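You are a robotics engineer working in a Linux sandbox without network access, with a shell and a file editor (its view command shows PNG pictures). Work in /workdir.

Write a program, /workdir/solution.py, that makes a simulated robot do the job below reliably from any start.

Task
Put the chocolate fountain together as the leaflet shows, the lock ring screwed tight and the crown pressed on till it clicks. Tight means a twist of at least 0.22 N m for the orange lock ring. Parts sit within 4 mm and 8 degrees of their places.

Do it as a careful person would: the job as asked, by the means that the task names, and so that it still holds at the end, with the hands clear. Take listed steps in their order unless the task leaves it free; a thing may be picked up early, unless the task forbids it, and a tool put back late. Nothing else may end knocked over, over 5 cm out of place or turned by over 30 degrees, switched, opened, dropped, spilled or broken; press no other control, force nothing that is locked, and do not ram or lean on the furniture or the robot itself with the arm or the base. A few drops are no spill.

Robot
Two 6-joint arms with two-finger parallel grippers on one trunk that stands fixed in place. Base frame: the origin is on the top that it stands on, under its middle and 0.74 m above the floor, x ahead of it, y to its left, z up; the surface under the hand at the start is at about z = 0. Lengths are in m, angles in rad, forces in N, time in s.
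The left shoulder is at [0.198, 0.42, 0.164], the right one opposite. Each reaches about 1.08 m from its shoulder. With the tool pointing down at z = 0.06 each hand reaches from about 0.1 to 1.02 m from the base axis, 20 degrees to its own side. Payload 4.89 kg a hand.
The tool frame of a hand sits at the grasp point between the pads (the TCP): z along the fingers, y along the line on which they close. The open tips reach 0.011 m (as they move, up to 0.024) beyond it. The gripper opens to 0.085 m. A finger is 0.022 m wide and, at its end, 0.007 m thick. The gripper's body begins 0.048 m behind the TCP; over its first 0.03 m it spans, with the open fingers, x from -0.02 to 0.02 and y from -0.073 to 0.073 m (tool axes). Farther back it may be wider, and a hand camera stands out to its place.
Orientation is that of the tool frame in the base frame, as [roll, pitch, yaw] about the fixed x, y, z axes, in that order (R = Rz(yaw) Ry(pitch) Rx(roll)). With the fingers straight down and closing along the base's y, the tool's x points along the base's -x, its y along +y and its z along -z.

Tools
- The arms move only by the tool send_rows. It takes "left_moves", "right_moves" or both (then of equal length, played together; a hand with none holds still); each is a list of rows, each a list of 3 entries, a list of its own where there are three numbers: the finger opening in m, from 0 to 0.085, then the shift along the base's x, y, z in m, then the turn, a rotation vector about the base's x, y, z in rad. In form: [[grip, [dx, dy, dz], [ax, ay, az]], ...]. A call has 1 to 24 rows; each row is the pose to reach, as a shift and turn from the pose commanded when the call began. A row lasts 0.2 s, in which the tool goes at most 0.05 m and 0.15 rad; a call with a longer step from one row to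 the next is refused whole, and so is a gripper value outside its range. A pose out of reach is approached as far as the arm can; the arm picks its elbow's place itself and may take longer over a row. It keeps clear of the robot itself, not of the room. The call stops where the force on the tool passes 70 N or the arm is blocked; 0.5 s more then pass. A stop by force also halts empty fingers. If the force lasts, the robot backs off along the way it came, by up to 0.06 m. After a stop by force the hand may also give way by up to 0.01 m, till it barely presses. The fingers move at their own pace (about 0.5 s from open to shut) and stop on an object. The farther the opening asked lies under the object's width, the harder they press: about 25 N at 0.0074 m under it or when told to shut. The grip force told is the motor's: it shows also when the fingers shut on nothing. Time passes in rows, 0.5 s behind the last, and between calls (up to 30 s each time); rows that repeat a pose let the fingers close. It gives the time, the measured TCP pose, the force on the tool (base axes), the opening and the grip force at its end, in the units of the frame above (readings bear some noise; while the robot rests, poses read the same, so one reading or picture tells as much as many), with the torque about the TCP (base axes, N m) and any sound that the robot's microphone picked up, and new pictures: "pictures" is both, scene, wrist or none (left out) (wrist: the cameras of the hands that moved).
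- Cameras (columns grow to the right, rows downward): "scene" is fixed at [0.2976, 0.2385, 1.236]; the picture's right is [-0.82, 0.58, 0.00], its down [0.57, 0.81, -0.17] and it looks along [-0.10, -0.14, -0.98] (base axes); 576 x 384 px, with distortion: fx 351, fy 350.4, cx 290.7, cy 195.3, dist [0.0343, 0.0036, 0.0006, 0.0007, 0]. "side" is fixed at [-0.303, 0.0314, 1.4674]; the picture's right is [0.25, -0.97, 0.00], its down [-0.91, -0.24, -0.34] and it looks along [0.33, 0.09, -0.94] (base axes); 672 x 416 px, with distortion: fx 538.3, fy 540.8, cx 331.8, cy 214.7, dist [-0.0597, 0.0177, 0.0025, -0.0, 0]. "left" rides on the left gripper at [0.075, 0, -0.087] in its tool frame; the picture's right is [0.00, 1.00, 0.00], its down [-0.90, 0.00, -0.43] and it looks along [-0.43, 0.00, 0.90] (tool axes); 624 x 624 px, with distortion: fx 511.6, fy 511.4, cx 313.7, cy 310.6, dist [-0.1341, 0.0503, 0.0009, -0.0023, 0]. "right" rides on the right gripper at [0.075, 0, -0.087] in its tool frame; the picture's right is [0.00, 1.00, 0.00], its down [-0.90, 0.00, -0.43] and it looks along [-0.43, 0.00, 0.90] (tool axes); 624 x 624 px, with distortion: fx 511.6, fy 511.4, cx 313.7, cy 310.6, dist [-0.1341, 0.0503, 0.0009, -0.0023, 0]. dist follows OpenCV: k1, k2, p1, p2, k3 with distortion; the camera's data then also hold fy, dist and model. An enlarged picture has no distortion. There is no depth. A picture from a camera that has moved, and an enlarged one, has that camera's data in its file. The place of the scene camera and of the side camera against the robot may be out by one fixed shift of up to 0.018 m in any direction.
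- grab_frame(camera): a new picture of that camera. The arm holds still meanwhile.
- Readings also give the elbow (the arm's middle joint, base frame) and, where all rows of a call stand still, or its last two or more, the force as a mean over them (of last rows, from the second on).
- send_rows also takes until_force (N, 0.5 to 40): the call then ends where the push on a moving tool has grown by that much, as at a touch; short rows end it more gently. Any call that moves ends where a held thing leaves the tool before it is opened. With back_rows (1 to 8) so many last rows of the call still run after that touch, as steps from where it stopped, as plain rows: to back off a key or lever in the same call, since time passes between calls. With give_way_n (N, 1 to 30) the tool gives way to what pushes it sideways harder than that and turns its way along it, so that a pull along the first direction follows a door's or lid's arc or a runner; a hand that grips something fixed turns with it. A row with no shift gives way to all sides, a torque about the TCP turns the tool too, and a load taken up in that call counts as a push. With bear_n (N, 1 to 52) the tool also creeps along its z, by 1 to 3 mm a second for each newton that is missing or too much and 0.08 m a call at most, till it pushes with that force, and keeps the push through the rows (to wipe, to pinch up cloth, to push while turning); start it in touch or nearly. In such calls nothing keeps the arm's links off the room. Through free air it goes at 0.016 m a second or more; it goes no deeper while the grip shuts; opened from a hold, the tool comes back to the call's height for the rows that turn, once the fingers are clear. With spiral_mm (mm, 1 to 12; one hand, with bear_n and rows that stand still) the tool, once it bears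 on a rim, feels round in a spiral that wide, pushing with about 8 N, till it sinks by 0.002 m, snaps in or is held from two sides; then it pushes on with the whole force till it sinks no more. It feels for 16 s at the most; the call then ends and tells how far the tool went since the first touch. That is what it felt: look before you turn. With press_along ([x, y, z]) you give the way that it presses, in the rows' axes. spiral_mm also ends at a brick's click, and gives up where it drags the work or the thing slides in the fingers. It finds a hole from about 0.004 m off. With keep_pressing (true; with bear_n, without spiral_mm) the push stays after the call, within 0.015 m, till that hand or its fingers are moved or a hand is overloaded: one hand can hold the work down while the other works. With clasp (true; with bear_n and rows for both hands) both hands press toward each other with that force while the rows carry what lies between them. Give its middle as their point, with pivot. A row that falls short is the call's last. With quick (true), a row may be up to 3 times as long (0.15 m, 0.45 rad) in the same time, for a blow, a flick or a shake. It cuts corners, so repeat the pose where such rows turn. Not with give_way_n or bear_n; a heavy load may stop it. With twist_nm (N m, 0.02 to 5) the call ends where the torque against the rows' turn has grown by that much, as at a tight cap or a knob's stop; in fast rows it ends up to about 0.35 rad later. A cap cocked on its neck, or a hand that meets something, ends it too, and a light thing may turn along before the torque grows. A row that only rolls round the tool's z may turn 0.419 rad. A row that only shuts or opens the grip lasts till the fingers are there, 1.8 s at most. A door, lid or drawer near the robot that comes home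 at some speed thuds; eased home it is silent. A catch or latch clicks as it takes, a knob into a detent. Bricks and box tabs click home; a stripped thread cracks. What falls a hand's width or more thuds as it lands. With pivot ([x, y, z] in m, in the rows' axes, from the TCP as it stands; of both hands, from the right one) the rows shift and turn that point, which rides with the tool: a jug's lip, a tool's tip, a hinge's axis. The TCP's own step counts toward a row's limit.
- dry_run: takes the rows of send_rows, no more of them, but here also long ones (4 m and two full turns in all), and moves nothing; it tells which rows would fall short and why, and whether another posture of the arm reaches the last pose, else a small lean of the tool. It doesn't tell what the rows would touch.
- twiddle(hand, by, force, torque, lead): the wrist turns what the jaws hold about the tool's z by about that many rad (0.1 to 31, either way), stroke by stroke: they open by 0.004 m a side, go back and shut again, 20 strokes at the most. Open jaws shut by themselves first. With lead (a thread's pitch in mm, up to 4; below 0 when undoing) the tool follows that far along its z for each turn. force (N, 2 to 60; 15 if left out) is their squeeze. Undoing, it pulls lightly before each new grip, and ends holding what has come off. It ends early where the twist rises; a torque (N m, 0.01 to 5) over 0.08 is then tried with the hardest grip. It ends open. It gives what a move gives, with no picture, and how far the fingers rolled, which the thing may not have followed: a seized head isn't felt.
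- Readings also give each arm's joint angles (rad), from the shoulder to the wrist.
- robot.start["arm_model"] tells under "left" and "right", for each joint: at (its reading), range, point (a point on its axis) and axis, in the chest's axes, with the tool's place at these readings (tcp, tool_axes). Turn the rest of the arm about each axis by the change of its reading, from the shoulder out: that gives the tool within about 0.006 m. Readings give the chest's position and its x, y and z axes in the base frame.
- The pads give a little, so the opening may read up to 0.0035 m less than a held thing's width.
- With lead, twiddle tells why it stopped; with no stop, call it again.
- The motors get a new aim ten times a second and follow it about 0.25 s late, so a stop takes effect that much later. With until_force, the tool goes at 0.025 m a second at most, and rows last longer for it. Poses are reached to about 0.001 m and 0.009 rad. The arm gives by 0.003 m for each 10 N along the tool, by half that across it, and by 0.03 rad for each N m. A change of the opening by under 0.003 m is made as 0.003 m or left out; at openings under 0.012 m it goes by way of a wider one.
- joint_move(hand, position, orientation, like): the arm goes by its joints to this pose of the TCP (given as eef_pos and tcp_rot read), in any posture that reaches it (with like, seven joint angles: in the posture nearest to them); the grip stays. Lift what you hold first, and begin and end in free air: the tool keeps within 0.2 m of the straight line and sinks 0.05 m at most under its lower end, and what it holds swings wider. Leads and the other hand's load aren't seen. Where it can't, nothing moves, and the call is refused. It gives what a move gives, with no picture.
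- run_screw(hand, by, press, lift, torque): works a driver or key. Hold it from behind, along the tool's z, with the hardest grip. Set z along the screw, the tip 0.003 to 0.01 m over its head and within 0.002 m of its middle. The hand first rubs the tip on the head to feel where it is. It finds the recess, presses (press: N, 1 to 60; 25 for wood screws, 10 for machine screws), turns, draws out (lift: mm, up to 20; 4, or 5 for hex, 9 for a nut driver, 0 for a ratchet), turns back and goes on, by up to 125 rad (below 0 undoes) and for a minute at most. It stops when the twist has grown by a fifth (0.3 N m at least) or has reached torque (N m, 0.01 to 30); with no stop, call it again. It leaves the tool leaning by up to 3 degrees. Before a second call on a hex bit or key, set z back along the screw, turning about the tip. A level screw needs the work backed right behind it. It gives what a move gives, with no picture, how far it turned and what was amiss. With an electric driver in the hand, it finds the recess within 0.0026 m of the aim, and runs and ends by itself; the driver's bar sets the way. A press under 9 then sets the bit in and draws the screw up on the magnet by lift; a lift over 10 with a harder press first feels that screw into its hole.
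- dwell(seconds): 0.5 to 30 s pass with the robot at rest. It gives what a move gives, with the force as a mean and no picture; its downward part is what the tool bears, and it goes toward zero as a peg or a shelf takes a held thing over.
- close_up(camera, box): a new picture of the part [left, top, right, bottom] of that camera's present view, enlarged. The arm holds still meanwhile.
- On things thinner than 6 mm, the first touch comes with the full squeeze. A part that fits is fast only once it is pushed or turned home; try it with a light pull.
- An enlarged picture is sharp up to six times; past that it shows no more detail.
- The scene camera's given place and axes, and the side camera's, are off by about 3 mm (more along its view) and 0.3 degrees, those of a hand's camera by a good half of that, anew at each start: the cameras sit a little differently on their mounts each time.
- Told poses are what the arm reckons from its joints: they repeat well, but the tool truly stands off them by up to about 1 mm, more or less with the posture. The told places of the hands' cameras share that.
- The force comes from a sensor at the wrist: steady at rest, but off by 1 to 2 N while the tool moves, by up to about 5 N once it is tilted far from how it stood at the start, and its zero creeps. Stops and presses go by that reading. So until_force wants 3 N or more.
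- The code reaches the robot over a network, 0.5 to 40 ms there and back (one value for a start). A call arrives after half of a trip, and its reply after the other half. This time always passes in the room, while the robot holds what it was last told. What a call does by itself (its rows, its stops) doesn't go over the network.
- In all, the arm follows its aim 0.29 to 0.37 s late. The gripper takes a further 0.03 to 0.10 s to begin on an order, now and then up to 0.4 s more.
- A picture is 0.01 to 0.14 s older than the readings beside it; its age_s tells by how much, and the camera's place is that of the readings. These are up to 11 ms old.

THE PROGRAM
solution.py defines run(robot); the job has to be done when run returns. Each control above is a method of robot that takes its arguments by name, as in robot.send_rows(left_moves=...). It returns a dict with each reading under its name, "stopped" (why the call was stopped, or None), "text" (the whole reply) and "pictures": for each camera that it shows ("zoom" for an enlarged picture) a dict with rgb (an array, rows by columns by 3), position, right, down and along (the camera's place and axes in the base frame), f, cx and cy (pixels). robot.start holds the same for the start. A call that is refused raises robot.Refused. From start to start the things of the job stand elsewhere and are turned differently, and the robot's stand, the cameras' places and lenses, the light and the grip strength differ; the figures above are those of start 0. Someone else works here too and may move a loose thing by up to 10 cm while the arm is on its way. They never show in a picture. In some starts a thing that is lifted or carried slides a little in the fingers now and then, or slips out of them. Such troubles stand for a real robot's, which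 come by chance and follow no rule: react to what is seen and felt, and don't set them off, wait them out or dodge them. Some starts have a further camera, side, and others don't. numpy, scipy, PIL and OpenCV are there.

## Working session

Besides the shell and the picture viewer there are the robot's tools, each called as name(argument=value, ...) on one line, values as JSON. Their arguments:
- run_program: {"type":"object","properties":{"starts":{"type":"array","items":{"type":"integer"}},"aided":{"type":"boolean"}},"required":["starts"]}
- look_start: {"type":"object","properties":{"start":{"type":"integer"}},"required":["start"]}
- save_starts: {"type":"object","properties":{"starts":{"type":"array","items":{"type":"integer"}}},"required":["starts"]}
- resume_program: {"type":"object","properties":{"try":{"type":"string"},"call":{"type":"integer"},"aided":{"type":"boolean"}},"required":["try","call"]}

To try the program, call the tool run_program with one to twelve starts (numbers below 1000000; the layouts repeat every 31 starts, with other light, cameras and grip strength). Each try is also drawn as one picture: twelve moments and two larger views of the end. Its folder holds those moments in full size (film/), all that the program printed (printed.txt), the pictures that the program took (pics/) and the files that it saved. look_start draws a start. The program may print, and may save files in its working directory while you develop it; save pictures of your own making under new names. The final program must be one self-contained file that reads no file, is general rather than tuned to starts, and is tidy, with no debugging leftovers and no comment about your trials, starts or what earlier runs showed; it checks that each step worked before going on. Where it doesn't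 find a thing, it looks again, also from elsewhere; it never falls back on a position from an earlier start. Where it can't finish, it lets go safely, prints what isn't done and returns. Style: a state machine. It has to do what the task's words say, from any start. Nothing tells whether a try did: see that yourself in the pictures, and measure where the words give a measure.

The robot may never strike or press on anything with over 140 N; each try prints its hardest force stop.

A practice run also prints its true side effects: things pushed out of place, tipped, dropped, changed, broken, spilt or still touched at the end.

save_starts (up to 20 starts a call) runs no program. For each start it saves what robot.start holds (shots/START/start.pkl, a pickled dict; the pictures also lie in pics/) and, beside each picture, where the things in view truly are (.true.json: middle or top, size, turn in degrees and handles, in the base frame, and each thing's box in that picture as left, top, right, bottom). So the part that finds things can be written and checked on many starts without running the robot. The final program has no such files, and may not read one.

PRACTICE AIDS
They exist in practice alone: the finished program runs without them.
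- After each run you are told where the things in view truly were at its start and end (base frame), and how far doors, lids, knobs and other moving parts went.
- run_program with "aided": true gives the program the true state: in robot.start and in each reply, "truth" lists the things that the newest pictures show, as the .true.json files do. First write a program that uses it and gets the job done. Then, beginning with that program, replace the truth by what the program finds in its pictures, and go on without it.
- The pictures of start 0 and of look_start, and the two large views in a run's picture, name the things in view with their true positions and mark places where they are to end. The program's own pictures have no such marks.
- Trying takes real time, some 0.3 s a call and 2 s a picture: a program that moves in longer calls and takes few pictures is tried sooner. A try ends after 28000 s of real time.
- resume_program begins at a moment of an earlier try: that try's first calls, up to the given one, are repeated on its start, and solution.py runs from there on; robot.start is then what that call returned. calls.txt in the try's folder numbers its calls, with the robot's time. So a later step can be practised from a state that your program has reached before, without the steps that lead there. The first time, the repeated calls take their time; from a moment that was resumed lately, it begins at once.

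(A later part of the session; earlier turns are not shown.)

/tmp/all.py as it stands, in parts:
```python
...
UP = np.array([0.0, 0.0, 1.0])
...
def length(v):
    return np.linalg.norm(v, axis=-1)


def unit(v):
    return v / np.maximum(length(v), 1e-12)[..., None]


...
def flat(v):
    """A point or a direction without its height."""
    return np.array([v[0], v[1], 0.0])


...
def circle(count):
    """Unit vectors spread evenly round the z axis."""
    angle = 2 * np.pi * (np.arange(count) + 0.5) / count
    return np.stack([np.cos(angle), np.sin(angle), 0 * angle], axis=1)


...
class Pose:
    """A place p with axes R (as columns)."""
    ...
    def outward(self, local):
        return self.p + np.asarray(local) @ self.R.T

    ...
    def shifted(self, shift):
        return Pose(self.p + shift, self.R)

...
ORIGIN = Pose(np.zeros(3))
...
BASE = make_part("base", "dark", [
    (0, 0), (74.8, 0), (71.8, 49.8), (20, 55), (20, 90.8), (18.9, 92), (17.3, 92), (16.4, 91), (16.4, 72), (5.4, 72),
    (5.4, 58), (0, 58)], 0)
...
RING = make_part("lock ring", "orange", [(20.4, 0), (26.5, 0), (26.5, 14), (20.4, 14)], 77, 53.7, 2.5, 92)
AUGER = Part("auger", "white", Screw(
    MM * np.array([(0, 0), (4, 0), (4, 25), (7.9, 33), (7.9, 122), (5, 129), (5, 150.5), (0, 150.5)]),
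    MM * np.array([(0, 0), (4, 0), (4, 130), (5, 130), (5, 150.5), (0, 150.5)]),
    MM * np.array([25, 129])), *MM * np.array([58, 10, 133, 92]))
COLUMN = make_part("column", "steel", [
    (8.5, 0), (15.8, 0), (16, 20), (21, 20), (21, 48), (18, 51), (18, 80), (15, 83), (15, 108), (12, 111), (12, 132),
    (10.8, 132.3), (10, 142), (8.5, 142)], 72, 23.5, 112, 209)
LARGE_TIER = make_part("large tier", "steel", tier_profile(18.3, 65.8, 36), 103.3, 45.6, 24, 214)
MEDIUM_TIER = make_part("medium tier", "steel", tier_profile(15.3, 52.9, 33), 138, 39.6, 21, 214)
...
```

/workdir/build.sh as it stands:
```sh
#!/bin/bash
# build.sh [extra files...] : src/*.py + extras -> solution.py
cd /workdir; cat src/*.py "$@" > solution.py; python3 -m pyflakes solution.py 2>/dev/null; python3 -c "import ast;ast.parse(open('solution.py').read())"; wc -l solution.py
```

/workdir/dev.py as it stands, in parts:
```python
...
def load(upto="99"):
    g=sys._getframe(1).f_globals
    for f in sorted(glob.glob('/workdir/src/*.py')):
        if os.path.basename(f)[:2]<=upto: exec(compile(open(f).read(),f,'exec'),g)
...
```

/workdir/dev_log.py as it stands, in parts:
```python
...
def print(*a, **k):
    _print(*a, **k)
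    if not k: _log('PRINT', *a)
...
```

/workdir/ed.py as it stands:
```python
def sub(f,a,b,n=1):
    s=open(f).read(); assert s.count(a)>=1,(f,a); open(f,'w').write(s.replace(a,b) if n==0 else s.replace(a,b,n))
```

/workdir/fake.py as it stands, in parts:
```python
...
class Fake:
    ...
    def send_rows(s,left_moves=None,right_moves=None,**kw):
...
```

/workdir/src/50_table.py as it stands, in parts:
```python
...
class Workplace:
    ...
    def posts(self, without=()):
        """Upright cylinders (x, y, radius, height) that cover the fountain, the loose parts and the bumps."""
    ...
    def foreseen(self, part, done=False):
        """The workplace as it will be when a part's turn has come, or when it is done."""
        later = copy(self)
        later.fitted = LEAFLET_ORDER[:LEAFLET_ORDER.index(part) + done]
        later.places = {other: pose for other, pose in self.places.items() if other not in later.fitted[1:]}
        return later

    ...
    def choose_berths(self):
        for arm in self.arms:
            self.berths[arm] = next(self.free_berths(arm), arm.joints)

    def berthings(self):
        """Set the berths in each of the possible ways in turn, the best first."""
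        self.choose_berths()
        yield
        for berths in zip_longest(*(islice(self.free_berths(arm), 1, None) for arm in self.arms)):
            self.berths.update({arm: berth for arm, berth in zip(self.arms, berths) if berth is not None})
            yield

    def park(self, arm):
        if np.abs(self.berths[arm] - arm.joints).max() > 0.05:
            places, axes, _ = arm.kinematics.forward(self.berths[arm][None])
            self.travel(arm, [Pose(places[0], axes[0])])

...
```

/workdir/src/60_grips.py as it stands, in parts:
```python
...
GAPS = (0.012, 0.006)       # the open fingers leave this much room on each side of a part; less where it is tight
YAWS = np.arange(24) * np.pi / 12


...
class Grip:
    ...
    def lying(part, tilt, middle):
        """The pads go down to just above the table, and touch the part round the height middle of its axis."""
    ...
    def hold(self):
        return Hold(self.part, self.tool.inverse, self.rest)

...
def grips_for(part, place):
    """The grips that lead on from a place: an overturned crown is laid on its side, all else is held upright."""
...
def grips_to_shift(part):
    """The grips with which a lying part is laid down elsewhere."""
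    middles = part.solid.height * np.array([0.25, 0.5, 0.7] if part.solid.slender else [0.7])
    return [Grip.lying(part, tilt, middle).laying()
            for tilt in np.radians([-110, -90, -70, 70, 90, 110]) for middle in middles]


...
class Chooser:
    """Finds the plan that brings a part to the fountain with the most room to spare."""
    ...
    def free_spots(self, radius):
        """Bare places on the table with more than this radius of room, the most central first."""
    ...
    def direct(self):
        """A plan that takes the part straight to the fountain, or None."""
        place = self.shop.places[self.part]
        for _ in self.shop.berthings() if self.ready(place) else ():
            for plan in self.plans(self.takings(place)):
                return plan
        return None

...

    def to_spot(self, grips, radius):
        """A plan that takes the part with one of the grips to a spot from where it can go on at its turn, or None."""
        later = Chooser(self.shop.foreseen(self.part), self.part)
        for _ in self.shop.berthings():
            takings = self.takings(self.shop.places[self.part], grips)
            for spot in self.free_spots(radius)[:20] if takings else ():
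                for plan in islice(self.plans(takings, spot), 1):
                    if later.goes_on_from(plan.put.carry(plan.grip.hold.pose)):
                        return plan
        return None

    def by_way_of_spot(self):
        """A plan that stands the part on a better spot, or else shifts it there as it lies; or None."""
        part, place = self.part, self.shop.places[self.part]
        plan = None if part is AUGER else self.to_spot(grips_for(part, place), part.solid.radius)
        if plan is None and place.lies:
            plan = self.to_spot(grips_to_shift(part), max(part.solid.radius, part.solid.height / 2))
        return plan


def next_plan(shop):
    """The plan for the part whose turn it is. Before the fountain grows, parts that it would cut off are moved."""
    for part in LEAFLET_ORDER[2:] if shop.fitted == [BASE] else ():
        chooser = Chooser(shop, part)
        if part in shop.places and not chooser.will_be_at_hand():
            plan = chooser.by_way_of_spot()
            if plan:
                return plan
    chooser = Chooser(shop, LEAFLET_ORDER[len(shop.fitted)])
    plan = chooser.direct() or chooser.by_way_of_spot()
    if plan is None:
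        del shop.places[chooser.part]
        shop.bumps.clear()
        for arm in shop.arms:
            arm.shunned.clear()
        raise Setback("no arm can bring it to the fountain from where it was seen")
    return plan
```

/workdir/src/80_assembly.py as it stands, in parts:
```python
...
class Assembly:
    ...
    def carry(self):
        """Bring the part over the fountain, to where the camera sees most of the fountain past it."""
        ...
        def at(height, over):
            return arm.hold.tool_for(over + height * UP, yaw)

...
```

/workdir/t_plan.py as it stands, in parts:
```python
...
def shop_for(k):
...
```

```bash
cd /workdir && python3 - <<'E'
from ed import sub
f='src/60_grips.py'
sub(f,'''YAWS = np.arange(24) * np.pi / 12
''','''ELBOW_ROOM = 0.17           # a part nearer to another than this may be in the hand's way
YAWS = np.arange(24) * np.pi / 12
''')
sub(f,'''    def to_spot(self, grips, radius):
        """A plan that takes the part with one of the grips to a spot from where it can go on at its turn, or None."""
        later = Chooser(self.shop.foreseen(self.part), self.part)
        for _ in self.shop.berthings():
            takings = self.takings(self.shop.places[self.part], grips)
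            for spot in self.free_spots(radius)[:20] if takings else ():
''','''    def to_spot(self, grips, spots):
        """A plan that takes the part with one of the grips to a spot from where it can go on at its turn, or None."""
        later = Chooser(self.shop.foreseen(self.part), self.part)
        for _ in self.shop.berthings():
            takings = self.takings(self.shop.places[self.part], grips)
            for spot in spots[:20] if takings else ():
''')
sub(f,'''        plan = None if part is AUGER else self.to_spot(grips_for(part, place), part.solid.radius)
        if plan is None and place.lies:
            plan = self.to_spot(grips_to_shift(part), max(part.solid.radius, part.solid.height / 2))
        return plan
''','''        plan = None if part is AUGER else self.to_spot(grips_for(part, place), self.free_spots(part.solid.radius))
        if plan is None and place.lies:
            plan = self.to_spot(grips_to_shift(part), self.free_spots(max(part.solid.radius, part.solid.height / 2)))
        return plan

    def making_room(self):
        """A plan that takes one of the part's neighbours farther away, the nearest if it can; or None."""
        places = self.shop.places
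        middle = flat(self.part.solid.middle(places[self.part]))
        gaps = {part: length(flat(pose.p) - middle) - part.solid.radius for part, pose in places.items()}
        for part in sorted(gaps, key=gaps.get):
            if part not in (BASE, AUGER, self.part) and gaps[part] < ELBOW_ROOM:
                chooser = Chooser(self.shop, part)
                spots = chooser.free_spots(part.solid.radius)
                far = length(spots - middle) - part.solid.radius > ELBOW_ROOM + 0.02
                plan = chooser.to_spot(grips_for(part, places[part]), spots[far])
                if plan:
                    return plan
        return None
''')
sub(f,'''chooser.direct() or chooser.by_way_of_spot()
''','''chooser.direct() or chooser.by_way_of_spot() or chooser.making_room()
''')
E
cat t_c.py | head -30
cat > t_e.py <<'E'
"""fallen parts near neighbours: argv n_jobs seed"""
from t_c import *
def play(w,part,line):
    t0=time.time()
    for step in range(7):
        try: plan=next_plan(w)
        except Setback: line+=' NONE';break
        p=plan.grip.part
        line+=f' | {p.name[:3]} {plan.arm.name[0]} {plan.spot if plan.spot is None else plan.spot[:2].round(2)}'
        if plan.spot is None: break
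        q=plan.put.carry(plan.grip.hold.pose);w.places[p]=Pose(flat(q.p)) if q.stands else q
    print(line,f'{time.time()-t0:.0f}s',flush=True)
def go(job):
    k,seed=job;w=shop_for(k);rng=np.random.default_rng(seed)
    for a in w.arms+w.arms[:1]: w.choose_berths();w.park(a)
    if seed<0 or seed==0:
        w=w.foreseen(AUGER);h=unit(np.array([411.7-456.5,-244+100.3,0]));pose=AUGER.solid.lying(h);w.places[AUGER]=pose.shifted(np.array([.4565,-.1003,0])-flat(pose.p));return play(w,AUGER,'25 real')
    part=[AUGER,COLUMN,RING,AUGER,MEDIUM_TIER,LARGE_TIER][seed%6];w=w.foreseen(part);home=flat(w.places[part].p)
    for _ in range(3000):
        c=home+rng.uniform(0,1)*(w.places[BASE].p-home)+rng.normal(0,.06,3)*[1,1,0];a=rng.uniform(0,6.3)
        pose=(part.solid.lying(np.array([np.cos(a),np.sin(a),0])) if part.solid.slender else ORIGIN).shifted(c)
        sp=pose.outward(np.linspace(0,part.solid.height,8)[:,None]*UP)*[1,1,0];posts=w.posts([part]);r=part.solid.radius
        others=np.array([[*q.p[:2],p.solid.radius] for p,q in w.places.items() if p not in(part,BASE)])
        gap=(length(sp[:,None,:2]-posts[:,:2])-posts[:,2]).min()-r;near=(length(sp[:,None,:2]-others[:,:2])-others[:,2]).min()-r
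        if gap>0.002 and near<0.02 and w.table.at(w.table.bare,sp[:,None]+(r+.01)*circle(8)).all(): break
    else: return
    w.places[part]=pose;play(w,part,f'{job} {part.name} {c[:2].round(2)}')
if __name__=='__main__':
    n=int(sys.argv[1]);s=int(sys.argv[2]);Pool(2).map(go,[(25,0)]+[((s+i*7)%31,s+i) for i in range(n)],1)
E
OMP_NUM_THREADS=1 timeout 560 python3 t_e.py 40 1
```

```text
from t_plan import *
def tilt(R): 
    z=R[:,2];y=R[:,1];h=np.cross(y,UP);return np.degrees(np.arctan2(z@h,-z[2])).round()
def one(job):
    k,name,seed=job;part=P[name];rng=np.random.default_rng([k,seed])
    w=shop_for(k)
    for a in w.arms+w.arms[:1]: w.choose_berths();w.park(a)
    w=w.foreseen(part);p0=flat(w.places.pop(part).p);r=part.solid.radius
    for _ in range(500):
        a=rng.uniform(0,6.3);pose=part.solid.lying(np.array([np.cos(a),np.sin(a),0])).shifted(p0+flat(rng.normal(size=3))*(.06 if part.solid.slender else .03))
        pts=pose.outward(np.linspace(0,part.solid.height,8)[:,None]*UP)
        posts=np.vstack([w.posts(),[[.06,.42,.08,0],[.06,-.42,.08,0],[0,0,.06,0]]])
        if (length(posts[:,None,:2]-pts[:,:2])-posts[:,2:3]).min()>r+.002 and w.table.at(w.table.bare,pts).all(): break
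    else: return
    w.places[part]=pose;line=f'{k} {seed} {part.name} {part.solid.middle(pose)[:2].round(3)} h{np.degrees(a):.0f} gaps {((length(posts[:,None,:2]-pts[:,:2])-posts[:,2:3]).min(axis=0)[[0,3,7]]-r).round(3)} leaflet {w.leaflet.inward(pts)[[0,3,7],0].round(3)}';t0=time.time()
    for step in range(5):
        try: plan=next_plan(w)
        except Setback: line+=' NONE';break
        line+=f' | {plan.arm.name[0]} {tilt(plan.tool.R)}>{tilt(plan.put.R)} {plan.spot if plan.spot is None else plan.spot[:2].round(2)}'
        if plan.spot is None: break
        w.places[part]=plan.put.carry(plan.grip.hold.pose)
    if 'NONE' in line or os.environ.get('V'): print(line,f'{time.time()-t0:.0f}s',flush=True)
if __name__=='__main__':
    Pool(2).map(one,[(k,sys.argv[1],int(sys.argv[2])) for k in [int(a) for a in sys.argv[3:]] or range(31)],1)
25 real | col l [0.5 0.1] | aug r None 10s
(8, 2) lock ring [0.28 0.26] | loc l None 1s
(15, 3) auger [ 0.45 -0.26] | aug r None 1s
(1, 1) column [ 0.23 -0.02] | lar l [0.45 0.15] NONE 13s
(22, 4) medium tier [ 0.31 -0.3 ] | med r None 1s
(29, 5) large tier [ 0.17 -0.18] | lar r None 1s
(12, 7) column [0.32 0.3 ] | col l [0.45 0.15] | col l None 3s
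(19, 8) lock ring [0.22 0.06] | loc l None 1s
(5, 6) auger [ 0.38 -0.15] | aug l [0.3 0.2] | aug l None 6s
(26, 9) auger [ 0.24 -0.11] | aug r None 1s
(2, 10) medium tier [ 0.35 -0.28] | med r None 1s
(9, 11) large tier [ 0.34 -0.18] | lar r None 1s
(16, 12) auger [ 0.49 -0.32] | aug r None 1s
(30, 14) lock ring [0.47 0.35] | loc l None 1s
(23, 13) column [0.42 0.15] | col l [0.05 0.1 ] | col r [0.5  0.05] | col r None 9s
(20, 17) large tier [ 0.25 -0.19] | lar r None 1s
(27, 18) auger [0.2 0. ] | aug l [0.45 0.2 ] | aug l None 6s
(3, 19) column [ 0.19 -0.17] | col l [0.35 0.15] | col l None 4s
(6, 15) auger [ 0.43 -0.15] | med l [0.15 0.15] | col r [0.35 0.05] | aug r [ 0.4 -0.2] | aug l None 25s
(17, 21) auger [ 0.39 -0.13] | aug r [0.15 0.1 ] | aug r None 6s
(24, 22) medium tier [ 0.14 -0.28] | med r None 1s
(0, 23) large tier [ 0.34 -0.08] | lar l None 1s
(10, 20) lock ring [0.32 0.44] | col r [0.45 0.1 ] | loc r None 16s
(14, 25) column [0.31 0.14] | col l [0.4  0.05] | col l None 3s
(21, 26) lock ring [0.54 0.21] | loc l None 1s
(28, 27) auger [ 0.36 -0.09] | aug r None 1s
(4, 28) medium tier [ 0.17 -0.22] | med r None 1s
(11, 29) large tier [ 0.27 -0.24] | lar r None 1s
(7, 24) auger [ 0.38 -0.05] | col r [0.3  0.15] | aug r None 10s
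(25, 31) column [ 0.38 -0.14] | col r [ 0.4  -0.05] | col r None 3s
(18, 30) auger [ 0.35 -0.23] | aug l [0.55 0.15] | aug l None 6s
(1, 32) lock ring [0.07 0.18] | loc l None 1s
(8, 33) auger [ 0.45 -0.14] | aug r None 1s
(15, 34) medium tier [ 0.21 -0.13] | med r None 1s
(22, 35) large tier [ 0.31 -0.19] | lar r None 1s
(29, 36) auger [ 0.31 -0.05] | aug r [ 0.55 -0.1 ] | aug r None 6s
(12, 38) lock ring [0.26 0.37] | loc l None 1s
(19, 39) auger [ 0.46 -0.24] | aug r None 1s
(26, 40) medium tier [ 0.32 -0.2 ] | med r None 1s
(5, 37) column [ 0.32 -0.01] | lar r [0.35 0.25] | cro l [0.5 0.1] NONE 20s
```

```bash
cd /workdir && echo "def FAULTS(rng): return ['no click', 'drop auger']" > /tmp/f.py && ./build.sh dev_log.py dev_fault.py /tmp/f.py
```

```text
2397 solution.py
```

run_program(starts=[25,6,20,17], aided=true)

```text
start 25: the program ran to its end; ended at 636 s after 231 calls; force stops 0; side effects: none; picture: runs/032_start25/film.png
truly, at the start (base frame, m): fountain base middle [0.31, 0.128, 0.046], turned 80.0 degrees; fountain basin middle [0.288, 0.344, 0.016], turned -166.0 degrees; white auger middle [0.507, -0.035, 0.082], turned -63.0 degrees; fountain column middle [0.474, -0.114, 0.071], turned 3.0 degrees; large tier middle [0.234, -0.104, 0.018], turned 5.0 degrees; medium tier middle [0.372, -0.325, 0.017], turned 67.0 degrees; small tier middle [0.105, -0.256, 0.015], turned -155.0 degrees; orange lock ring middle [0.133, 0.231, 0.007], turned 7.0 degrees; purple crown middle [0.514, 0.442, 0.012], turned 59.0 degrees; drying block middle [0.49, -0.003, 0.015], turned -63.0 degrees; leaflet middle [0.708, 0.058, 0.133], turned -90.0 degrees; milk pan middle [0.68, -0.41, 0.049], turned -90.0 degrees
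truly, at the end (base frame, m): fountain base middle [0.305, 0.134, 0.046], turned 4.0 degrees; fountain basin middle [0.305, 0.134, 0.071], turned 73.0 degrees; white auger middle [0.305, 0.134, 0.134], turned -138.0 degrees; fountain column middle [0.305, 0.134, 0.143], turned 18.0 degrees; large tier middle [0.305, 0.134, 0.121], turned 35.0 degrees; medium tier middle [0.305, 0.134, 0.155], turned 98.0 degrees; small tier middle [0.305, 0.134, 0.184], turned -155.0 degrees; orange lock ring middle [0.305, 0.134, 0.084], turned -80.0 degrees; purple crown middle [0.305, 0.134, 0.216], turned 15.0 degrees
['no click', 'drop auger']
basin: fitted, +0.4 mm from its seat, leaning by 0.0 degrees
lock ring: it is not tight: no stop was felt
lock ring: screwed tight with 0.35 N m, -0.0 mm from its seat, leaning by 0.1 degrees
INJECT drop auger call 89
auger: injected slip
auger: fitted, -0.4 mm from its seat, leaning by 0.0 degrees
column: fitted, +0.3 mm from its seat, leaning by 0.2 degrees
large tier: fitted, +0.3 mm from its seat, leaning by 0.8 degrees
medium tier: fitted, +0.6 mm from its seat, leaning by 0.7 degrees
small tier: fitted, +1.1 mm from its seat, leaning by 0.9 degrees
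INJECT no click call 217
crown: clicked home, +0.1 mm from its seat, leaning by 0.0 degrees
The fountain is put together.

start 6: the program ran to its end; ended at 596 s after 217 calls; force stops 0; side effects: none; picture: runs/032_start6/film.png
truly, at the start (base frame, m): fountain base middle [0.355, 0.194, 0.046], turned -103.0 degrees; fountain basin middle [0.355, 0.503, 0.016], turned -137.0 degrees; white auger middle [0.465, -0.087, 0.082], turned -106.0 degrees; fountain column middle [0.49, -0.196, 0.071], turned -129.0 degrees; large tier middle [0.252, -0.013, 0.018], turned -62.0 degrees; medium tier middle [0.368, -0.231, 0.017], turned 168.0 degrees; small tier middle [0.126, -0.228, 0.015], turned -8.0 degrees; orange lock ring middle [0.129, 0.248, 0.007], turned 166.0 degrees; purple crown middle [0.491, 0.339, 0.012], turned -6.0 degrees; leaflet middle [0.657, 0.029, 0.133], turned -96.0 degrees; drying block middle [0.475, -0.052, 0.015], turned -106.0 degrees; milk pan middle [0.68, -0.41, 0.049], turned -90.0 degrees
truly, at the end (base frame, m): fountain base middle [0.355, 0.194, 0.046], turned -105.0 degrees; fountain basin middle [0.354, 0.194, 0.071], turned 159.0 degrees; white auger middle [0.354, 0.194, 0.134], turned 135.0 degrees; fountain column middle [0.354, 0.194, 0.143], turned -98.0 degrees; large tier middle [0.354, 0.194, 0.121], turned -31.0 degrees; medium tier middle [0.354, 0.194, 0.154], turned -144.0 degrees; small tier middle [0.354, 0.194, 0.184], turned 7.0 degrees; orange lock ring middle [0.355, 0.194, 0.084], turned 164.0 degrees; purple crown middle [0.354, 0.194, 0.216], turned -37.0 degrees
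['no click', 'drop auger']
basin: fitted, -0.6 mm from its seat, leaning by 0.3 degrees
lock ring: screwed tight with 0.35 N m, -0.4 mm from its seat, leaning by 0.6 degrees
INJECT drop auger call 77
auger: injected slip
auger: fitted, +0.3 mm from its seat, leaning by 2.4 degrees
column: fitted, -0.1 mm from its seat, leaning by 0.0 degrees
large tier: fitted, +0.1 mm from its seat, leaning by 0.3 degrees
medium tier: fitted, -0.0 mm from its seat, leaning by 0.3 degrees
small tier: fitted, +0.7 mm from its seat, leaning by 0.6 degrees
INJECT no click call 203
crown: clicked home, -0.2 mm from its seat, leaning by 0.2 degrees
The fountain is put together.

start 20: the program ran to its end; ended at 513 s after 183 calls; force stops 0; side effects: none; picture: runs/032_start20/film.png
truly, at the start (base frame, m): fountain base middle [0.298, 0.054, 0.046], turned -37.0 degrees; fountain basin middle [0.276, 0.299, 0.016], turned 164.0 degrees; white auger middle [0.491, -0.076, 0.082], turned -85.0 degrees; fountain column middle [0.427, -0.191, 0.071], turned -57.0 degrees; large tier middle [0.276, -0.148, 0.018], turned -77.0 degrees; medium tier middle [0.399, -0.348, 0.017], turned 10.0 degrees; small tier middle [0.197, -0.291, 0.015], turned -85.0 degrees; orange lock ring middle [0.382, 0.502, 0.007], turned -43.0 degrees; purple crown middle [0.519, 0.205, 0.012], turned -148.0 degrees; leaflet middle [0.671, -0.078, 0.133], turned -96.0 degrees; drying block middle [0.487, -0.04, 0.015], turned -85.0 degrees; milk pan middle [0.68, -0.51, 0.049], turned -90.0 degrees
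truly, at the end (base frame, m): fountain base middle [0.297, 0.055, 0.046], turned -42.0 degrees; fountain basin middle [0.297, 0.055, 0.071], turned 114.0 degrees; white auger middle [0.409, 0.063, 0.008], turned -162.0 degrees; fountain column middle [0.427, -0.191, 0.071], turned -57.0 degrees; large tier middle [0.276, -0.148, 0.018], turned -77.0 degrees; medium tier middle [0.399, -0.348, 0.017], turned 10.0 degrees; small tier middle [0.197, -0.291, 0.015], turned -85.0 degrees; orange lock ring middle [0.297, 0.055, 0.084], turned -130.0 degrees; purple crown middle [0.25, 0.25, 0.012], turned -149.0 degrees
['no click', 'drop auger']
basin: fitted, +0.6 mm from its seat, leaning by 0.1 degrees
lock ring: screwed tight with 0.35 N m, -0.0 mm from its seat, leaning by 0.6 degrees
INJECT drop auger call 76
auger: injected slip
auger: the fingers met something on their way down
auger: the fingers met something on their way down
auger: no arm can bring it to the fountain from where it was seen
auger: the fingers met something on their way down
auger: no arm can bring it to the fountain from where it was seen
auger: the fingers met something on their way down
auger: no arm can bring it to the fountain from where it was seen
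auger: the fingers met something on their way down
auger: no arm can bring it to the fountain from where it was seen
auger: the fingers met something on their way down
auger: no arm can bring it to the fountain from where it was seen
auger: the fingers met something on their way down
Not done: auger, column, large tier, medium tier, small tier, crown

start 17: the program ran to its end; ended at 570 s after 191 calls; force stops 0; side effects: none; picture: runs/032_start17/film.png
truly, at the start (base frame, m): fountain base middle [0.378, 0.142, 0.046], turned 104.0 degrees; fountain basin middle [0.294, 0.385, 0.016], turned -13.0 degrees; white auger middle [0.442, -0.09, 0.082], turned -80.0 degrees; fountain column middle [0.514, -0.251, 0.071], turned -89.0 degrees; large tier middle [0.301, -0.072, 0.018], turned -89.0 degrees; medium tier middle [0.385, -0.278, 0.017], turned 6.0 degrees; small tier middle [0.164, -0.127, 0.015], turned -9.0 degrees; purple crown middle [0.357, 0.548, 0.012], turned 144.0 degrees; drying block middle [0.436, -0.055, 0.015], turned -80.0 degrees; leaflet middle [0.66, 0.183, 0.133], turned -75.0 degrees; milk pan middle [0.68, -0.41, 0.049], turned -90.0 degrees
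truly, at the end (base frame, m): fountain base middle [0.377, 0.143, 0.046], turned 99.0 degrees; fountain basin middle [0.377, 0.143, 0.071], turned -63.0 degrees; white auger middle [0.471, -0.025, 0.008], turned 7.0 degrees; fountain column middle [0.514, -0.251, 0.071], turned -89.0 degrees; large tier middle [0.149, 0.101, 0.018], turned -88.0 degrees; medium tier middle [0.385, -0.278, 0.017], turned 6.0 degrees; small tier middle [0.164, -0.127, 0.015], turned -9.0 degrees; orange lock ring middle [0.377, 0.143, 0.084], turned -91.0 degrees; purple crown middle [0.357, 0.548, 0.012], turned 144.0 degrees
['no click', 'drop auger']
basin: fitted, +0.3 mm from its seat, leaning by 0.2 degrees
lock ring: screwed tight with 0.35 N m, -0.1 mm from its seat, leaning by 1.1 degrees
INJECT drop auger call 80
auger: injected slip
auger: the fingers met something on their way down
auger: the fingers met something on their way down
auger: the fingers met something on their way down
large tier: it is not where it was
auger: the fingers met something on their way down
auger: the fingers met something on their way down
auger: the fingers met something on their way down
auger: no arm can bring it to the fountain from where it was seen
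auger: the fingers met something on their way down
auger: the fingers met something on their way down
auger: the fingers met something on their way down
auger: no arm can bring it to the fountain from where it was seen
auger: the fingers met something on their way down
Not done: auger, column, large tier, medium tier, small tier, crown
```

```bash
cd /workdir && grep -n "== tighten" -A12 runs/032_start25/log.txt | cut -c1-330 | grep -v "fit#.*match_f"; echo; grep -h twiddle runs/0*/log.txt | sed 's/.*torque.: \([0-9.]*\).* g[0-9.]* /\1 /' | sed 's/.fingers rolled.: \([0-9-]*\.[0-9]\)[0-9]*/\1/' | sort | uniq -c | sort -k1,1nr | head -40
```

```text
101:== tighten lock ring t=172.8 call=61 cpu=41 
102-  62 t=175.8  l9 [78,[62.1,-38.8,-68.2]]  -> [309.7,127.7,166.2] [-3.14,0.002,2.618] F[-0.8,-0.7,-0.4] M[0.11,-0.12,0.01] w0.078 g0.1  
103-  63 t=176.7  l1 [78,[0.0,0.0,0.0]] {'pictures': 'wrist'} -> [309.6,127.8,166.3] [-3.14,0.004,2.618] F[-0.8,-0.9,-0.4] M[0.13,-0.11,0.01] w0.078 g0.1  
105-   fit#20 measure_fitted lock ring e=0.84 c=0.81 d=0.41 p=[310.6 127.8  82.5] moved=[ 0.3 -0.3  5.5] lean=0.3 true_err [ 0.6 -0.2 -0.5] tilt 0
106-  64 t=178.6  l5 [78,[0.9,0.2,-41.1]]  -> [310.8,128.1,124.3] [-3.14,0.0,2.618] F[-0.5,-0.4,-0.6] M[0.06,-0.07,0.0] w0.078 g0.1  
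107-  65 t=180.7  l7 [78,[-0.3,-0.1,-19.1]] {'until_force': 6} -> [311.0,127.9,106.0] [-3.14,0.0,2.618] F[0.2,-1.4,-0.4] M[0.2,0.02,0.0] w0.078 g0.0  
108-  66 t=243.8 twiddle l  {'hand': 'left','by': 20,'force': 25,'torque': 0.35,'lead': 3.0} -> [307.7,127.2,101.4] [-3.135,-0.014,1.448] F[-0.1,-0.7,-1.1] M[0.1,-0.02,-0.01] w0.0672 g0.1  {'fingers rolled': 13.387, 'strokes': 7}
109-  67 t=245.0  l2 [78,[0.0,0.0,0.0]]  -> [307.7,127.2,101.4] [-3.135,-0.014,1.448] F[-0.2,-0.6,-1.2] M[0.1,-0.03,-0.01] w0.0784 g0.1  
110-  68 t=246.9  l6 [78,[0.0,0.0,60.0]]  -> [307.8,126.8,161.0] [-3.136,-0.014,1.449] F[0.6,-0.6,-1.6] M[0.1,0.08,-0.01] w0.0784 g0.0  
111-PRINT lock ring: it is not tight: no stop was felt
112-== recover lock ring t=246.9 call=68 cpu=41 
113-  69 t=248.0  l2 [78,[0.0,0.0,0.0]]  -> [307.8,126.8,160.8] [-3.135,-0.014,1.449] F[0.3,-0.6,-1.5] M[0.09,0.05,0.0] w0.0784 g0.1  
--
120:== tighten lock ring t=253.6 call=72 cpu=42 
121-  73 t=256.9  l11 [78,[32.3,-61.2,-68.2]]  -> [308.4,132.1,165.7] [3.142,-0.004,2.622] F[-0.5,-0.5,-0.5] M[0.08,-0.08,0.01] w0.0784 g0.0  
122-  74 t=257.8  l1 [78,[0.0,0.0,0.0]] {'pictures': 'wrist'} -> [308.4,132.2,165.8] [3.142,-0.002,2.62] F[-0.3,-0.6,-0.4] M[0.1,-0.05,0.01] w0.0784 g0.2  
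124-   fit#24 measure_fitted lock ring e=0.83 c=0.54 d=0.43 p=[307.9 131.7  76.8] moved=[-0.1 -0.1 -0.2] lean=0.3 true_err [-0.2 -0.3 -0.2] tilt 0
125-  75 t=259.8  l5 [78,[-0.7,-0.4,-46.4]]  -> [308.3,131.5,119.4] [3.142,-0.002,2.62] F[-0.3,-0.9,-0.8] M[0.14,-0.05,0.0] w0.0784 g0.1  
126-  76 t=261.8  l7 [78,[-0.6,0.3,-20.0]] {'until_force': 6} -> [307.4,132.0,99.0] [3.14,0.007,2.619] F[0.0,-1.0,-1.0] M[0.14,0.0,0.0] w0.0784 g0.0  
127-  77 t=284.7 twiddle l  {'hand': 'left','by': 20,'force': 25,'torque': 0.35,'lead': 3.0} -> [304.9,132.7,97.7] [-3.136,0.0,1.562] F[-0.3,-0.6,-1.1] M[0.1,-0.05,-0.01] w0.0672 g0.0 the twist at the wrist rose to the torque asked for {'fingers rolled': 0.995, 'strokes': 4}
128-  78 t=286.0  l2 [78,[0.0,0.0,0.0]]  -> [305.0,132.7,97.6] [-3.136,0.0,1.562] F[-0.6,-0.8,-1.1] M[0.12,-0.1,-0.01] w0.078 g0.1  
129-  79 t=287.8  l6 [78,[0.0,0.0,60.0]]  -> [305.0,132.0,157.9] [-3.136,0.0,1.562] F[-0.4,-1.0,-1.5] M[0.15,-0.06,-0.01] w0.0784 g0.0  
130-== inspect lock ring t=287.8 call=79 cpu=42 
131-  80 t=290.2  l8 [78,[5.1,45.0,106.7]]  -> [310.6,177.1,264.8] [-3.138,0.328,1.571] F[-0.5,-1.5,-0.1] M[0.2,-0.1,0.03] w0.0784 g0.1  
132-  81 t=291.0  l1 [78,[0.0,0.0,0.0]] {'pictures': 'wrist'} -> [310.7,176.9,264.7] [-3.138,0.326,1.571] F[-0.7,-1.5,0.1] M[0.2,-0.13,0.04] w0.0784 g0.2  

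     43 0.35 the twist at the wrist rose to the torque asked for {12.4, 'strokes': 7}
     12 0.35 the twist at the wrist rose to the torque asked for {12.5, 'strokes': 7}
      8 0.35 the twist at the wrist rose to the torque asked for {12.6, 'strokes': 7}
      7 0.35 the twist at the wrist rose to the torque asked for {12.3, 'strokes': 7}
      4 0.35 the twist at the wrist rose to the torque asked for {12.8, 'strokes': 7}
      3 0.35 the twist at the wrist rose to the torque asked for {12.7, 'strokes': 7}
      2 0.35 the twist at the wrist rose to the torque asked for {12.9, 'strokes': 7}
      1 0.35  {13.3, 'strokes': 7}
      1 0.35 the twist at the wrist rose to the torque asked for {'hardest press of base, trunk or arm so far': '36 N', 12.5, 'strokes': 7}
      1 0.35 the twist at the wrist rose to the torque asked for {0.9, 'strokes': 4}
      1 0.7 it has come off its thread and is still held {-15.1, 'strokes': 6}
      1 0.7 it has come off its thread and is still held {-15.3, 'strokes': 6}
```

```bash
cd /workdir && grep -h "left the tool\|not in the hand" runs/0[12]*/printed.txt runs/03*/printed.txt | sed 's/: the .* arm was stopped: stopped in row [0-9]* ([a-z ]*)//; s/;.*//' | sort | uniq -c; ls -d runs/0* | wc -l; for p in basin "lock ring" auger column "large tier" "medium tier" "small tier" crown; do echo "$p: starts with slip $(grep -l "^$p: .*left the tool" runs/*/printed.txt | wc -l), starts fitted $(grep -l "^$p: \(fitted\|screwed\|clicked\)" runs/*/printed.txt | wc -l)"; done
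```

```text
      4 auger: the held thing left the tool
      5 basin: the held thing left the tool
      6 column: the held thing left the tool
      3 crown: the held thing left the tool
      4 large tier: the held thing left the tool
      7 medium tier: the held thing left the tool
      8 small tier: the held thing left the tool
127
basin: starts with slip 5, starts fitted 93
lock ring: starts with slip 0, starts fitted 90
auger: starts with slip 2, starts fitted 75
column: starts with slip 5, starts fitted 73
large tier: starts with slip 3, starts fitted 70
medium tier: starts with slip 5, starts fitted 70
small tier: starts with slip 4, starts fitted 70
crown: starts with slip 2, starts fitted 67
```

```bash
cd /workdir && cp solution.py /tmp/sol_fault.py; cat > solution.py <<'E'
import numpy as np
def run(robot):
    s=robot.start
    h='left' if abs(s['left_eef_pos'][2]-0.105)<0.01 else 'right'
    def tr(o):
        return {t['name'][-9:]:t.get('yaw') for t in o.get('truth',[]) if 'ring' in t['name'] or 'bas' in t['name']}
    def rows(r,**k):
        o=robot.send_rows(**{h+'_moves':r},**k);return o
    def show(tag,o): print(tag,'yaw',o[h+'_tcp_rot'][2],'z',o[h+'_eef_pos'][2],'F',o[h+'_ft_force'],'M',o[h+'_moment'],'g',o[h+'_grip_force'],o['stopped'] and o['stopped'][:60],tr(o))
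    Z=[0,0,0]
    show('before',rows([[0.078,Z,Z]]*2,pictures='both'))
    o=robot.twiddle(hand=h,by=20,force=25,torque=0.1,lead=3.0);print(o['text'][-300:]);show('tw',o)
    show('after',rows([[0.066,Z,Z]]*2,pictures='both'))
    show('shut',rows([[0.0,Z,Z]]*3))
    for i in range(16):
        o=rows([[0.0,Z,[0,0,-0.02]]]*3,**({'pictures':'both'} if i%3==0 else {}));show(i,o)
    show('open',rows([[0.07,Z,Z]]*3,pictures='both'))
E
grep -n twiddle runs/032_start25/calls.txt runs/032_start6/calls.txt runs/029_start640/calls.txt runs/029_start632/calls.txt
```

```text
runs/032_start25/calls.txt:66:66 243.8 s twiddle
runs/032_start25/calls.txt:77:77 284.7 s twiddle
runs/032_start6/calls.txt:65:65 243.5 s twiddle
runs/029_start640/calls.txt:63:63 244.4 s twiddle
runs/029_start632/calls.txt:65:65 254.2 s twiddle
```

resume_program(try="032_start25", call=65, aided=true)

```text
start 25: the program ran to its end; ended at 267 s after 21 calls; force stops 0; side effects: none; picture: runs/033_start25/film.png
truly, at the start (base frame, m): fountain base middle [0.31, 0.128, 0.046], turned 80.0 degrees; fountain basin middle [0.288, 0.344, 0.016], turned -166.0 degrees; white auger middle [0.507, -0.035, 0.082], turned -63.0 degrees; fountain column middle [0.474, -0.114, 0.071], turned 3.0 degrees; large tier middle [0.234, -0.104, 0.018], turned 5.0 degrees; medium tier middle [0.372, -0.325, 0.017], turned 67.0 degrees; small tier middle [0.105, -0.256, 0.015], turned -155.0 degrees; orange lock ring middle [0.133, 0.231, 0.007], turned 7.0 degrees; purple crown middle [0.514, 0.442, 0.012], turned 59.0 degrees; drying block middle [0.49, -0.003, 0.015], turned -63.0 degrees; leaflet middle [0.708, 0.058, 0.133], turned -90.0 degrees; milk pan middle [0.68, -0.41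, 0.049], turned -90.0 degrees
truly, at the end (base frame, m): fountain base middle [0.308, 0.128, 0.046], turned 64.0 degrees; fountain basin middle [0.309, 0.128, 0.071], turned 132.0 degrees; white auger middle [0.507, -0.035, 0.082], turned -63.0 degrees; fountain column middle [0.474, -0.114, 0.071], turned 3.0 degrees; large tier middle [0.234, -0.104, 0.018], turned 5.0 degrees; medium tier middle [0.372, -0.325, 0.017], turned 67.0 degrees; small tier middle [0.105, -0.256, 0.015], turned -155.0 degrees; orange lock ring middle [0.308, 0.128, 0.084], turned -19.0 degrees; purple crown middle [0.514, 0.442, 0.012], turned 59.0 degrees; drying block middle [0.49, -0.003, 0.015], turned -63.0 degrees; leaflet middle [0.708, 0.058, 0.133], turned -90.0 degrees
ne {'tain base': 74.0, 'ain basin': 142.0, 'lock ring': -3.0}
shut yaw 2.491 z 0.1006 F [1.3, -0.7, -1.4] M [-0.07, 0.01, 0.2] g 32.0 None {'tain base': 74.0, 'ain basin': 142.0, 'lock ring': -3.0}
0 yaw 2.475 z 0.1006 F [-0.2, -1.6, -0.8] M [-0.07, 0.33, -0.05] g 31.5 None {'tain base': 74.0, 'ain basin': 142.0, 'lock ring': -3.0}
1 yaw 2.454 z 0.1005 F [-1.9, -2.6, -0.6] M [0.3, -0.34, -0.27] g 31.6 None {'tain base': 74.0, 'ain basin': 142.0, 'lock ring': -5.0}
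2 yaw 2.438 z 0.1005 F [1.1, 0.1, -0.8] M [0.0, -0.12, 0.36] g 31.3 None {'tain base': 73.0, 'ain basin': 142.0, 'lock ring': -6.0}
3 yaw 2.416 z 0.1005 F [0.9, -1.0, -1.1] M [0.22, -0.19, 0.36] g 31.8 None {'tain base': 73.0, 'ain basin': 142.0, 'lock ring': -7.0}
4 yaw 2.401 z 0.1004 F [0.7, -5.5, -0.4] M [-0.08, 0.3, 0.29] g 31.9 None {'tain base': 73.0, 'ain basin': 141.0, 'lock ring': -8.0}
5 yaw 2.377 z 0.1006 F [1.6, -1.7, -1.2] M [-0.38, 0.49, 0.41] g 31.7 None {'tain base': 72.0, 'ain basin': 141.0, 'lock ring': -9.0}
6 yaw 2.358 z 0.1005 F [-2.2, -5.6, -1.2] M [-0.14, 0.26, 0.41] g 31.3 None {'tain base': 71.0, 'ain basin': 140.0, 'lock ring': -10.0}
7 yaw 2.339 z 0.1002 F [-1.1, -4.4, -5.0] M [0.24, -0.33, 0.2] g 31.4 None {'tain base': 71.0, 'ain basin': 139.0, 'lock ring': -11.0}
8 yaw 2.319 z 0.1003 F [-0.7, -3.6, -0.6] M [-0.22, 0.42, 0.45] g 31.1 None {'tain base': 70.0, 'ain basin': 139.0, 'lock ring': -12.0}
9 yaw 2.299 z 0.1002 F [-6.5, -4.1, -1.0] M [0.22, -0.14, 0.08] g 31.5 None {'tain base': 69.0, 'ain basin': 138.0, 'lock ring': -13.0}
10 yaw 2.278 z 0.1001 F [-7.6, -3.4, -0.4] M [0.25, -0.27, 0.0] g 32.1 None {'tain base': 68.0, 'ain basin': 137.0, 'lock ring': -14.0}
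11 yaw 2.259 z 0.1001 F [-5.5, -3.2, -1.2] M [0.45, -0.63, -0.01] g 31.8 None {'tain base': 68.0, 'ain basin': 136.0, 'lock ring': -15.0}
12 yaw 2.239 z 0.0999 F [-8.5, -1.4, 1.6] M [0.38, -0.46, 0.0] g 31.7 None {'tain base': 67.0, 'ain basin': 136.0, 'lock ring': -16.0}
13 yaw 2.215 z 0.0999 F [-6.6, -2.7, 2.0] M [0.0, 0.25, 0.34] g 32.4 None {'tain base': 66.0, 'ain basin': 135.0, 'lock ring': -17.0}
14 yaw 2.201 z 0.0999 F [-6.5, -2.0, 0.2] M [0.4, -0.51, -0.03] g 32.3 None {'tain base': 65.0, 'ain basin': 134.0, 'lock ring': -18.0}
15 yaw 2.176 z 0.0999 F [-7.5, -3.7, -1.3] M [0.37, -0.28, 0.12] g 31.6 None {'tain base': 64.0, 'ain basin': 133.0, 'lock ring': -19.0}
open yaw 2.176 z 0.0998 F [-0.1, -1.4, -1.0] M [0.21, -0.01, -0.01] g 0.1 None {'tain base': 64.0, 'ain basin': 132.0, 'lock ring': -19.0}
```

```bash
cd /workdir && head -20 runs/033_start25/printed.txt | cut -c1-400; ls runs | head -20; grep -il "twiddle" runs/00*/solution.py; python3 - <<'E'
import pickle
A=pickle.load(open('allT.pkl','rb'));print(A[0]['fountain base']);print(A[0]['orange lock ring'])
E
```

```text
before yaw 2.618 z 0.1061 F [0.0, -1.5, -0.4] M [0.22, 0.0, 0.01] g 0.1 None {'tain base': 80.0, 'ain basin': 149.0, 'lock ring': 8.0}
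t_joint angles: [-0.616, -0.15, 0.0, 1.55, 1.398, 1.564, -0.003]
right_elbow: [0.0119, -0.378, 0.584]
chest position: [0.0001, 0.0001, 0.164]
chest axes: [[1.0, 0.0, 0.0], [0.0, 1.0, 0.0], [0.0, 0.0, 1.0]]
fingers rolled: 12.409
strokes: 7
stopped: the twist at the wrist rose to the torque asked for
tw yaw 2.491 z 0.1003 F [-0.2, -0.6, -1.5] M [0.09, -0.02, -0.01] g 0.0 the twist at the wrist rose to the torque asked for {'tain base': 74.0, 'ain basin': 142.0, 'lock ring': -3.0}
after yaw 2.491 z 0.1003 F [-0.2, -0.5, -1.4] M [0.09, -0.03, -0.01] g 0.1 None {'tain base': 74.0, 'ain basin': 142.0, 'lock ring': -3.0}
shut yaw 2.491 z 0.1006 F [1.3, -0.7, -1.4] M [-0.07, 0.01, 0.2] g 32.0 None {'tain base': 74.0, 'ain basin': 142.0, 'lock ring': -3.0}
0 yaw 2.475 z 0.1006 F [-0.2, -1.6, -0.8] M [-0.07, 0.33, -0.05] g 31.5 None {'tain base': 74.0, 'ain basin': 142.0, 'lock ring': -3.0}
1 yaw 2.454 z 0.1005 F [-1.9, -2.6, -0.6] M [0.3, -0.34, -0.27] g 31.6 None {'tain base': 74.0, 'ain basin': 142.0, 'lock ring': -5.0}
2 yaw 2.438 z 0.1005 F [1.1, 0.1, -0.8] M [0.0, -0.12, 0.36] g 31.3 None {'tain base': 73.0, 'ain basin': 142.0, 'lock ring': -6.0}
3 yaw 2.416 z 0.1005 F [0.9, -1.0, -1.1] M [0.22, -0.19, 0.36] g 31.8 None {'tain base': 73.0, 'ain basin': 142.0, 'lock ring': -7.0}
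4 yaw 2.401 z 0.1004 F [0.7, -5.5, -0.4] M [-0.08, 0.3, 0.29] g 31.9 None {'tain base': 73.0, 'ain basin': 141.0, 'lock ring': -8.0}
5 yaw 2.377 z 0.1006 F [1.6, -1.7, -1.2] M [-0.38, 0.49, 0.41] g 31.7 None {'tain base': 72.0, 'ain basin': 141.0, 'lock ring': -9.0}
6 yaw 2.358 z 0.1005 F [-2.2, -5.6, -1.2] M [-0.14, 0.26, 0.41] g 31.3 None {'tain base': 71.0, 'ain basin': 140.0, 'lock ring': -10.0}
7 yaw 2.339 z 0.1002 F [-1.1, -4.4, -5.0] M [0.24, -0.33, 0.2] g 31.4 None {'tain base': 71.0, 'ain basin': 139.0, 'lock ring': -11.0}
8 yaw 2.319 z 0.1003 F [-0.7, -3.6, -0.6] M [-0.22, 0.42, 0.45] g 31.1 None {'tain base': 70.0, 'ain basin': 139.0, 'lock ring': -12.0}
003_start0
004_start9
005_start9
006_start15
007_start15
008_start15
009_start15
010_start9
013_start0
014_start0
015_start1
015_start7
016_start62
016_start65
016_start66
016_start72
016_start74
016_start79
016_start80
016_start83
runs/006_start15/solution.py
{'name': 'fountain base', 'centre': [0.235, 0.164, 0.046], 'size': [0.15, 0.15, 0.092], 'yaw': -180.0, 'tilt': 0, 'foot_top_z': [0.0, 0.092]}
{'name': 'orange lock ring', 'centre': [0.087, 0.572, 0.007], 'size': [0.054, 0.054, 0.014], 'yaw': 134.0, 'tilt': 0, 'foot_top_z': [0.0, 0.014], 'box': [-6, -7, 54, 77]}
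```

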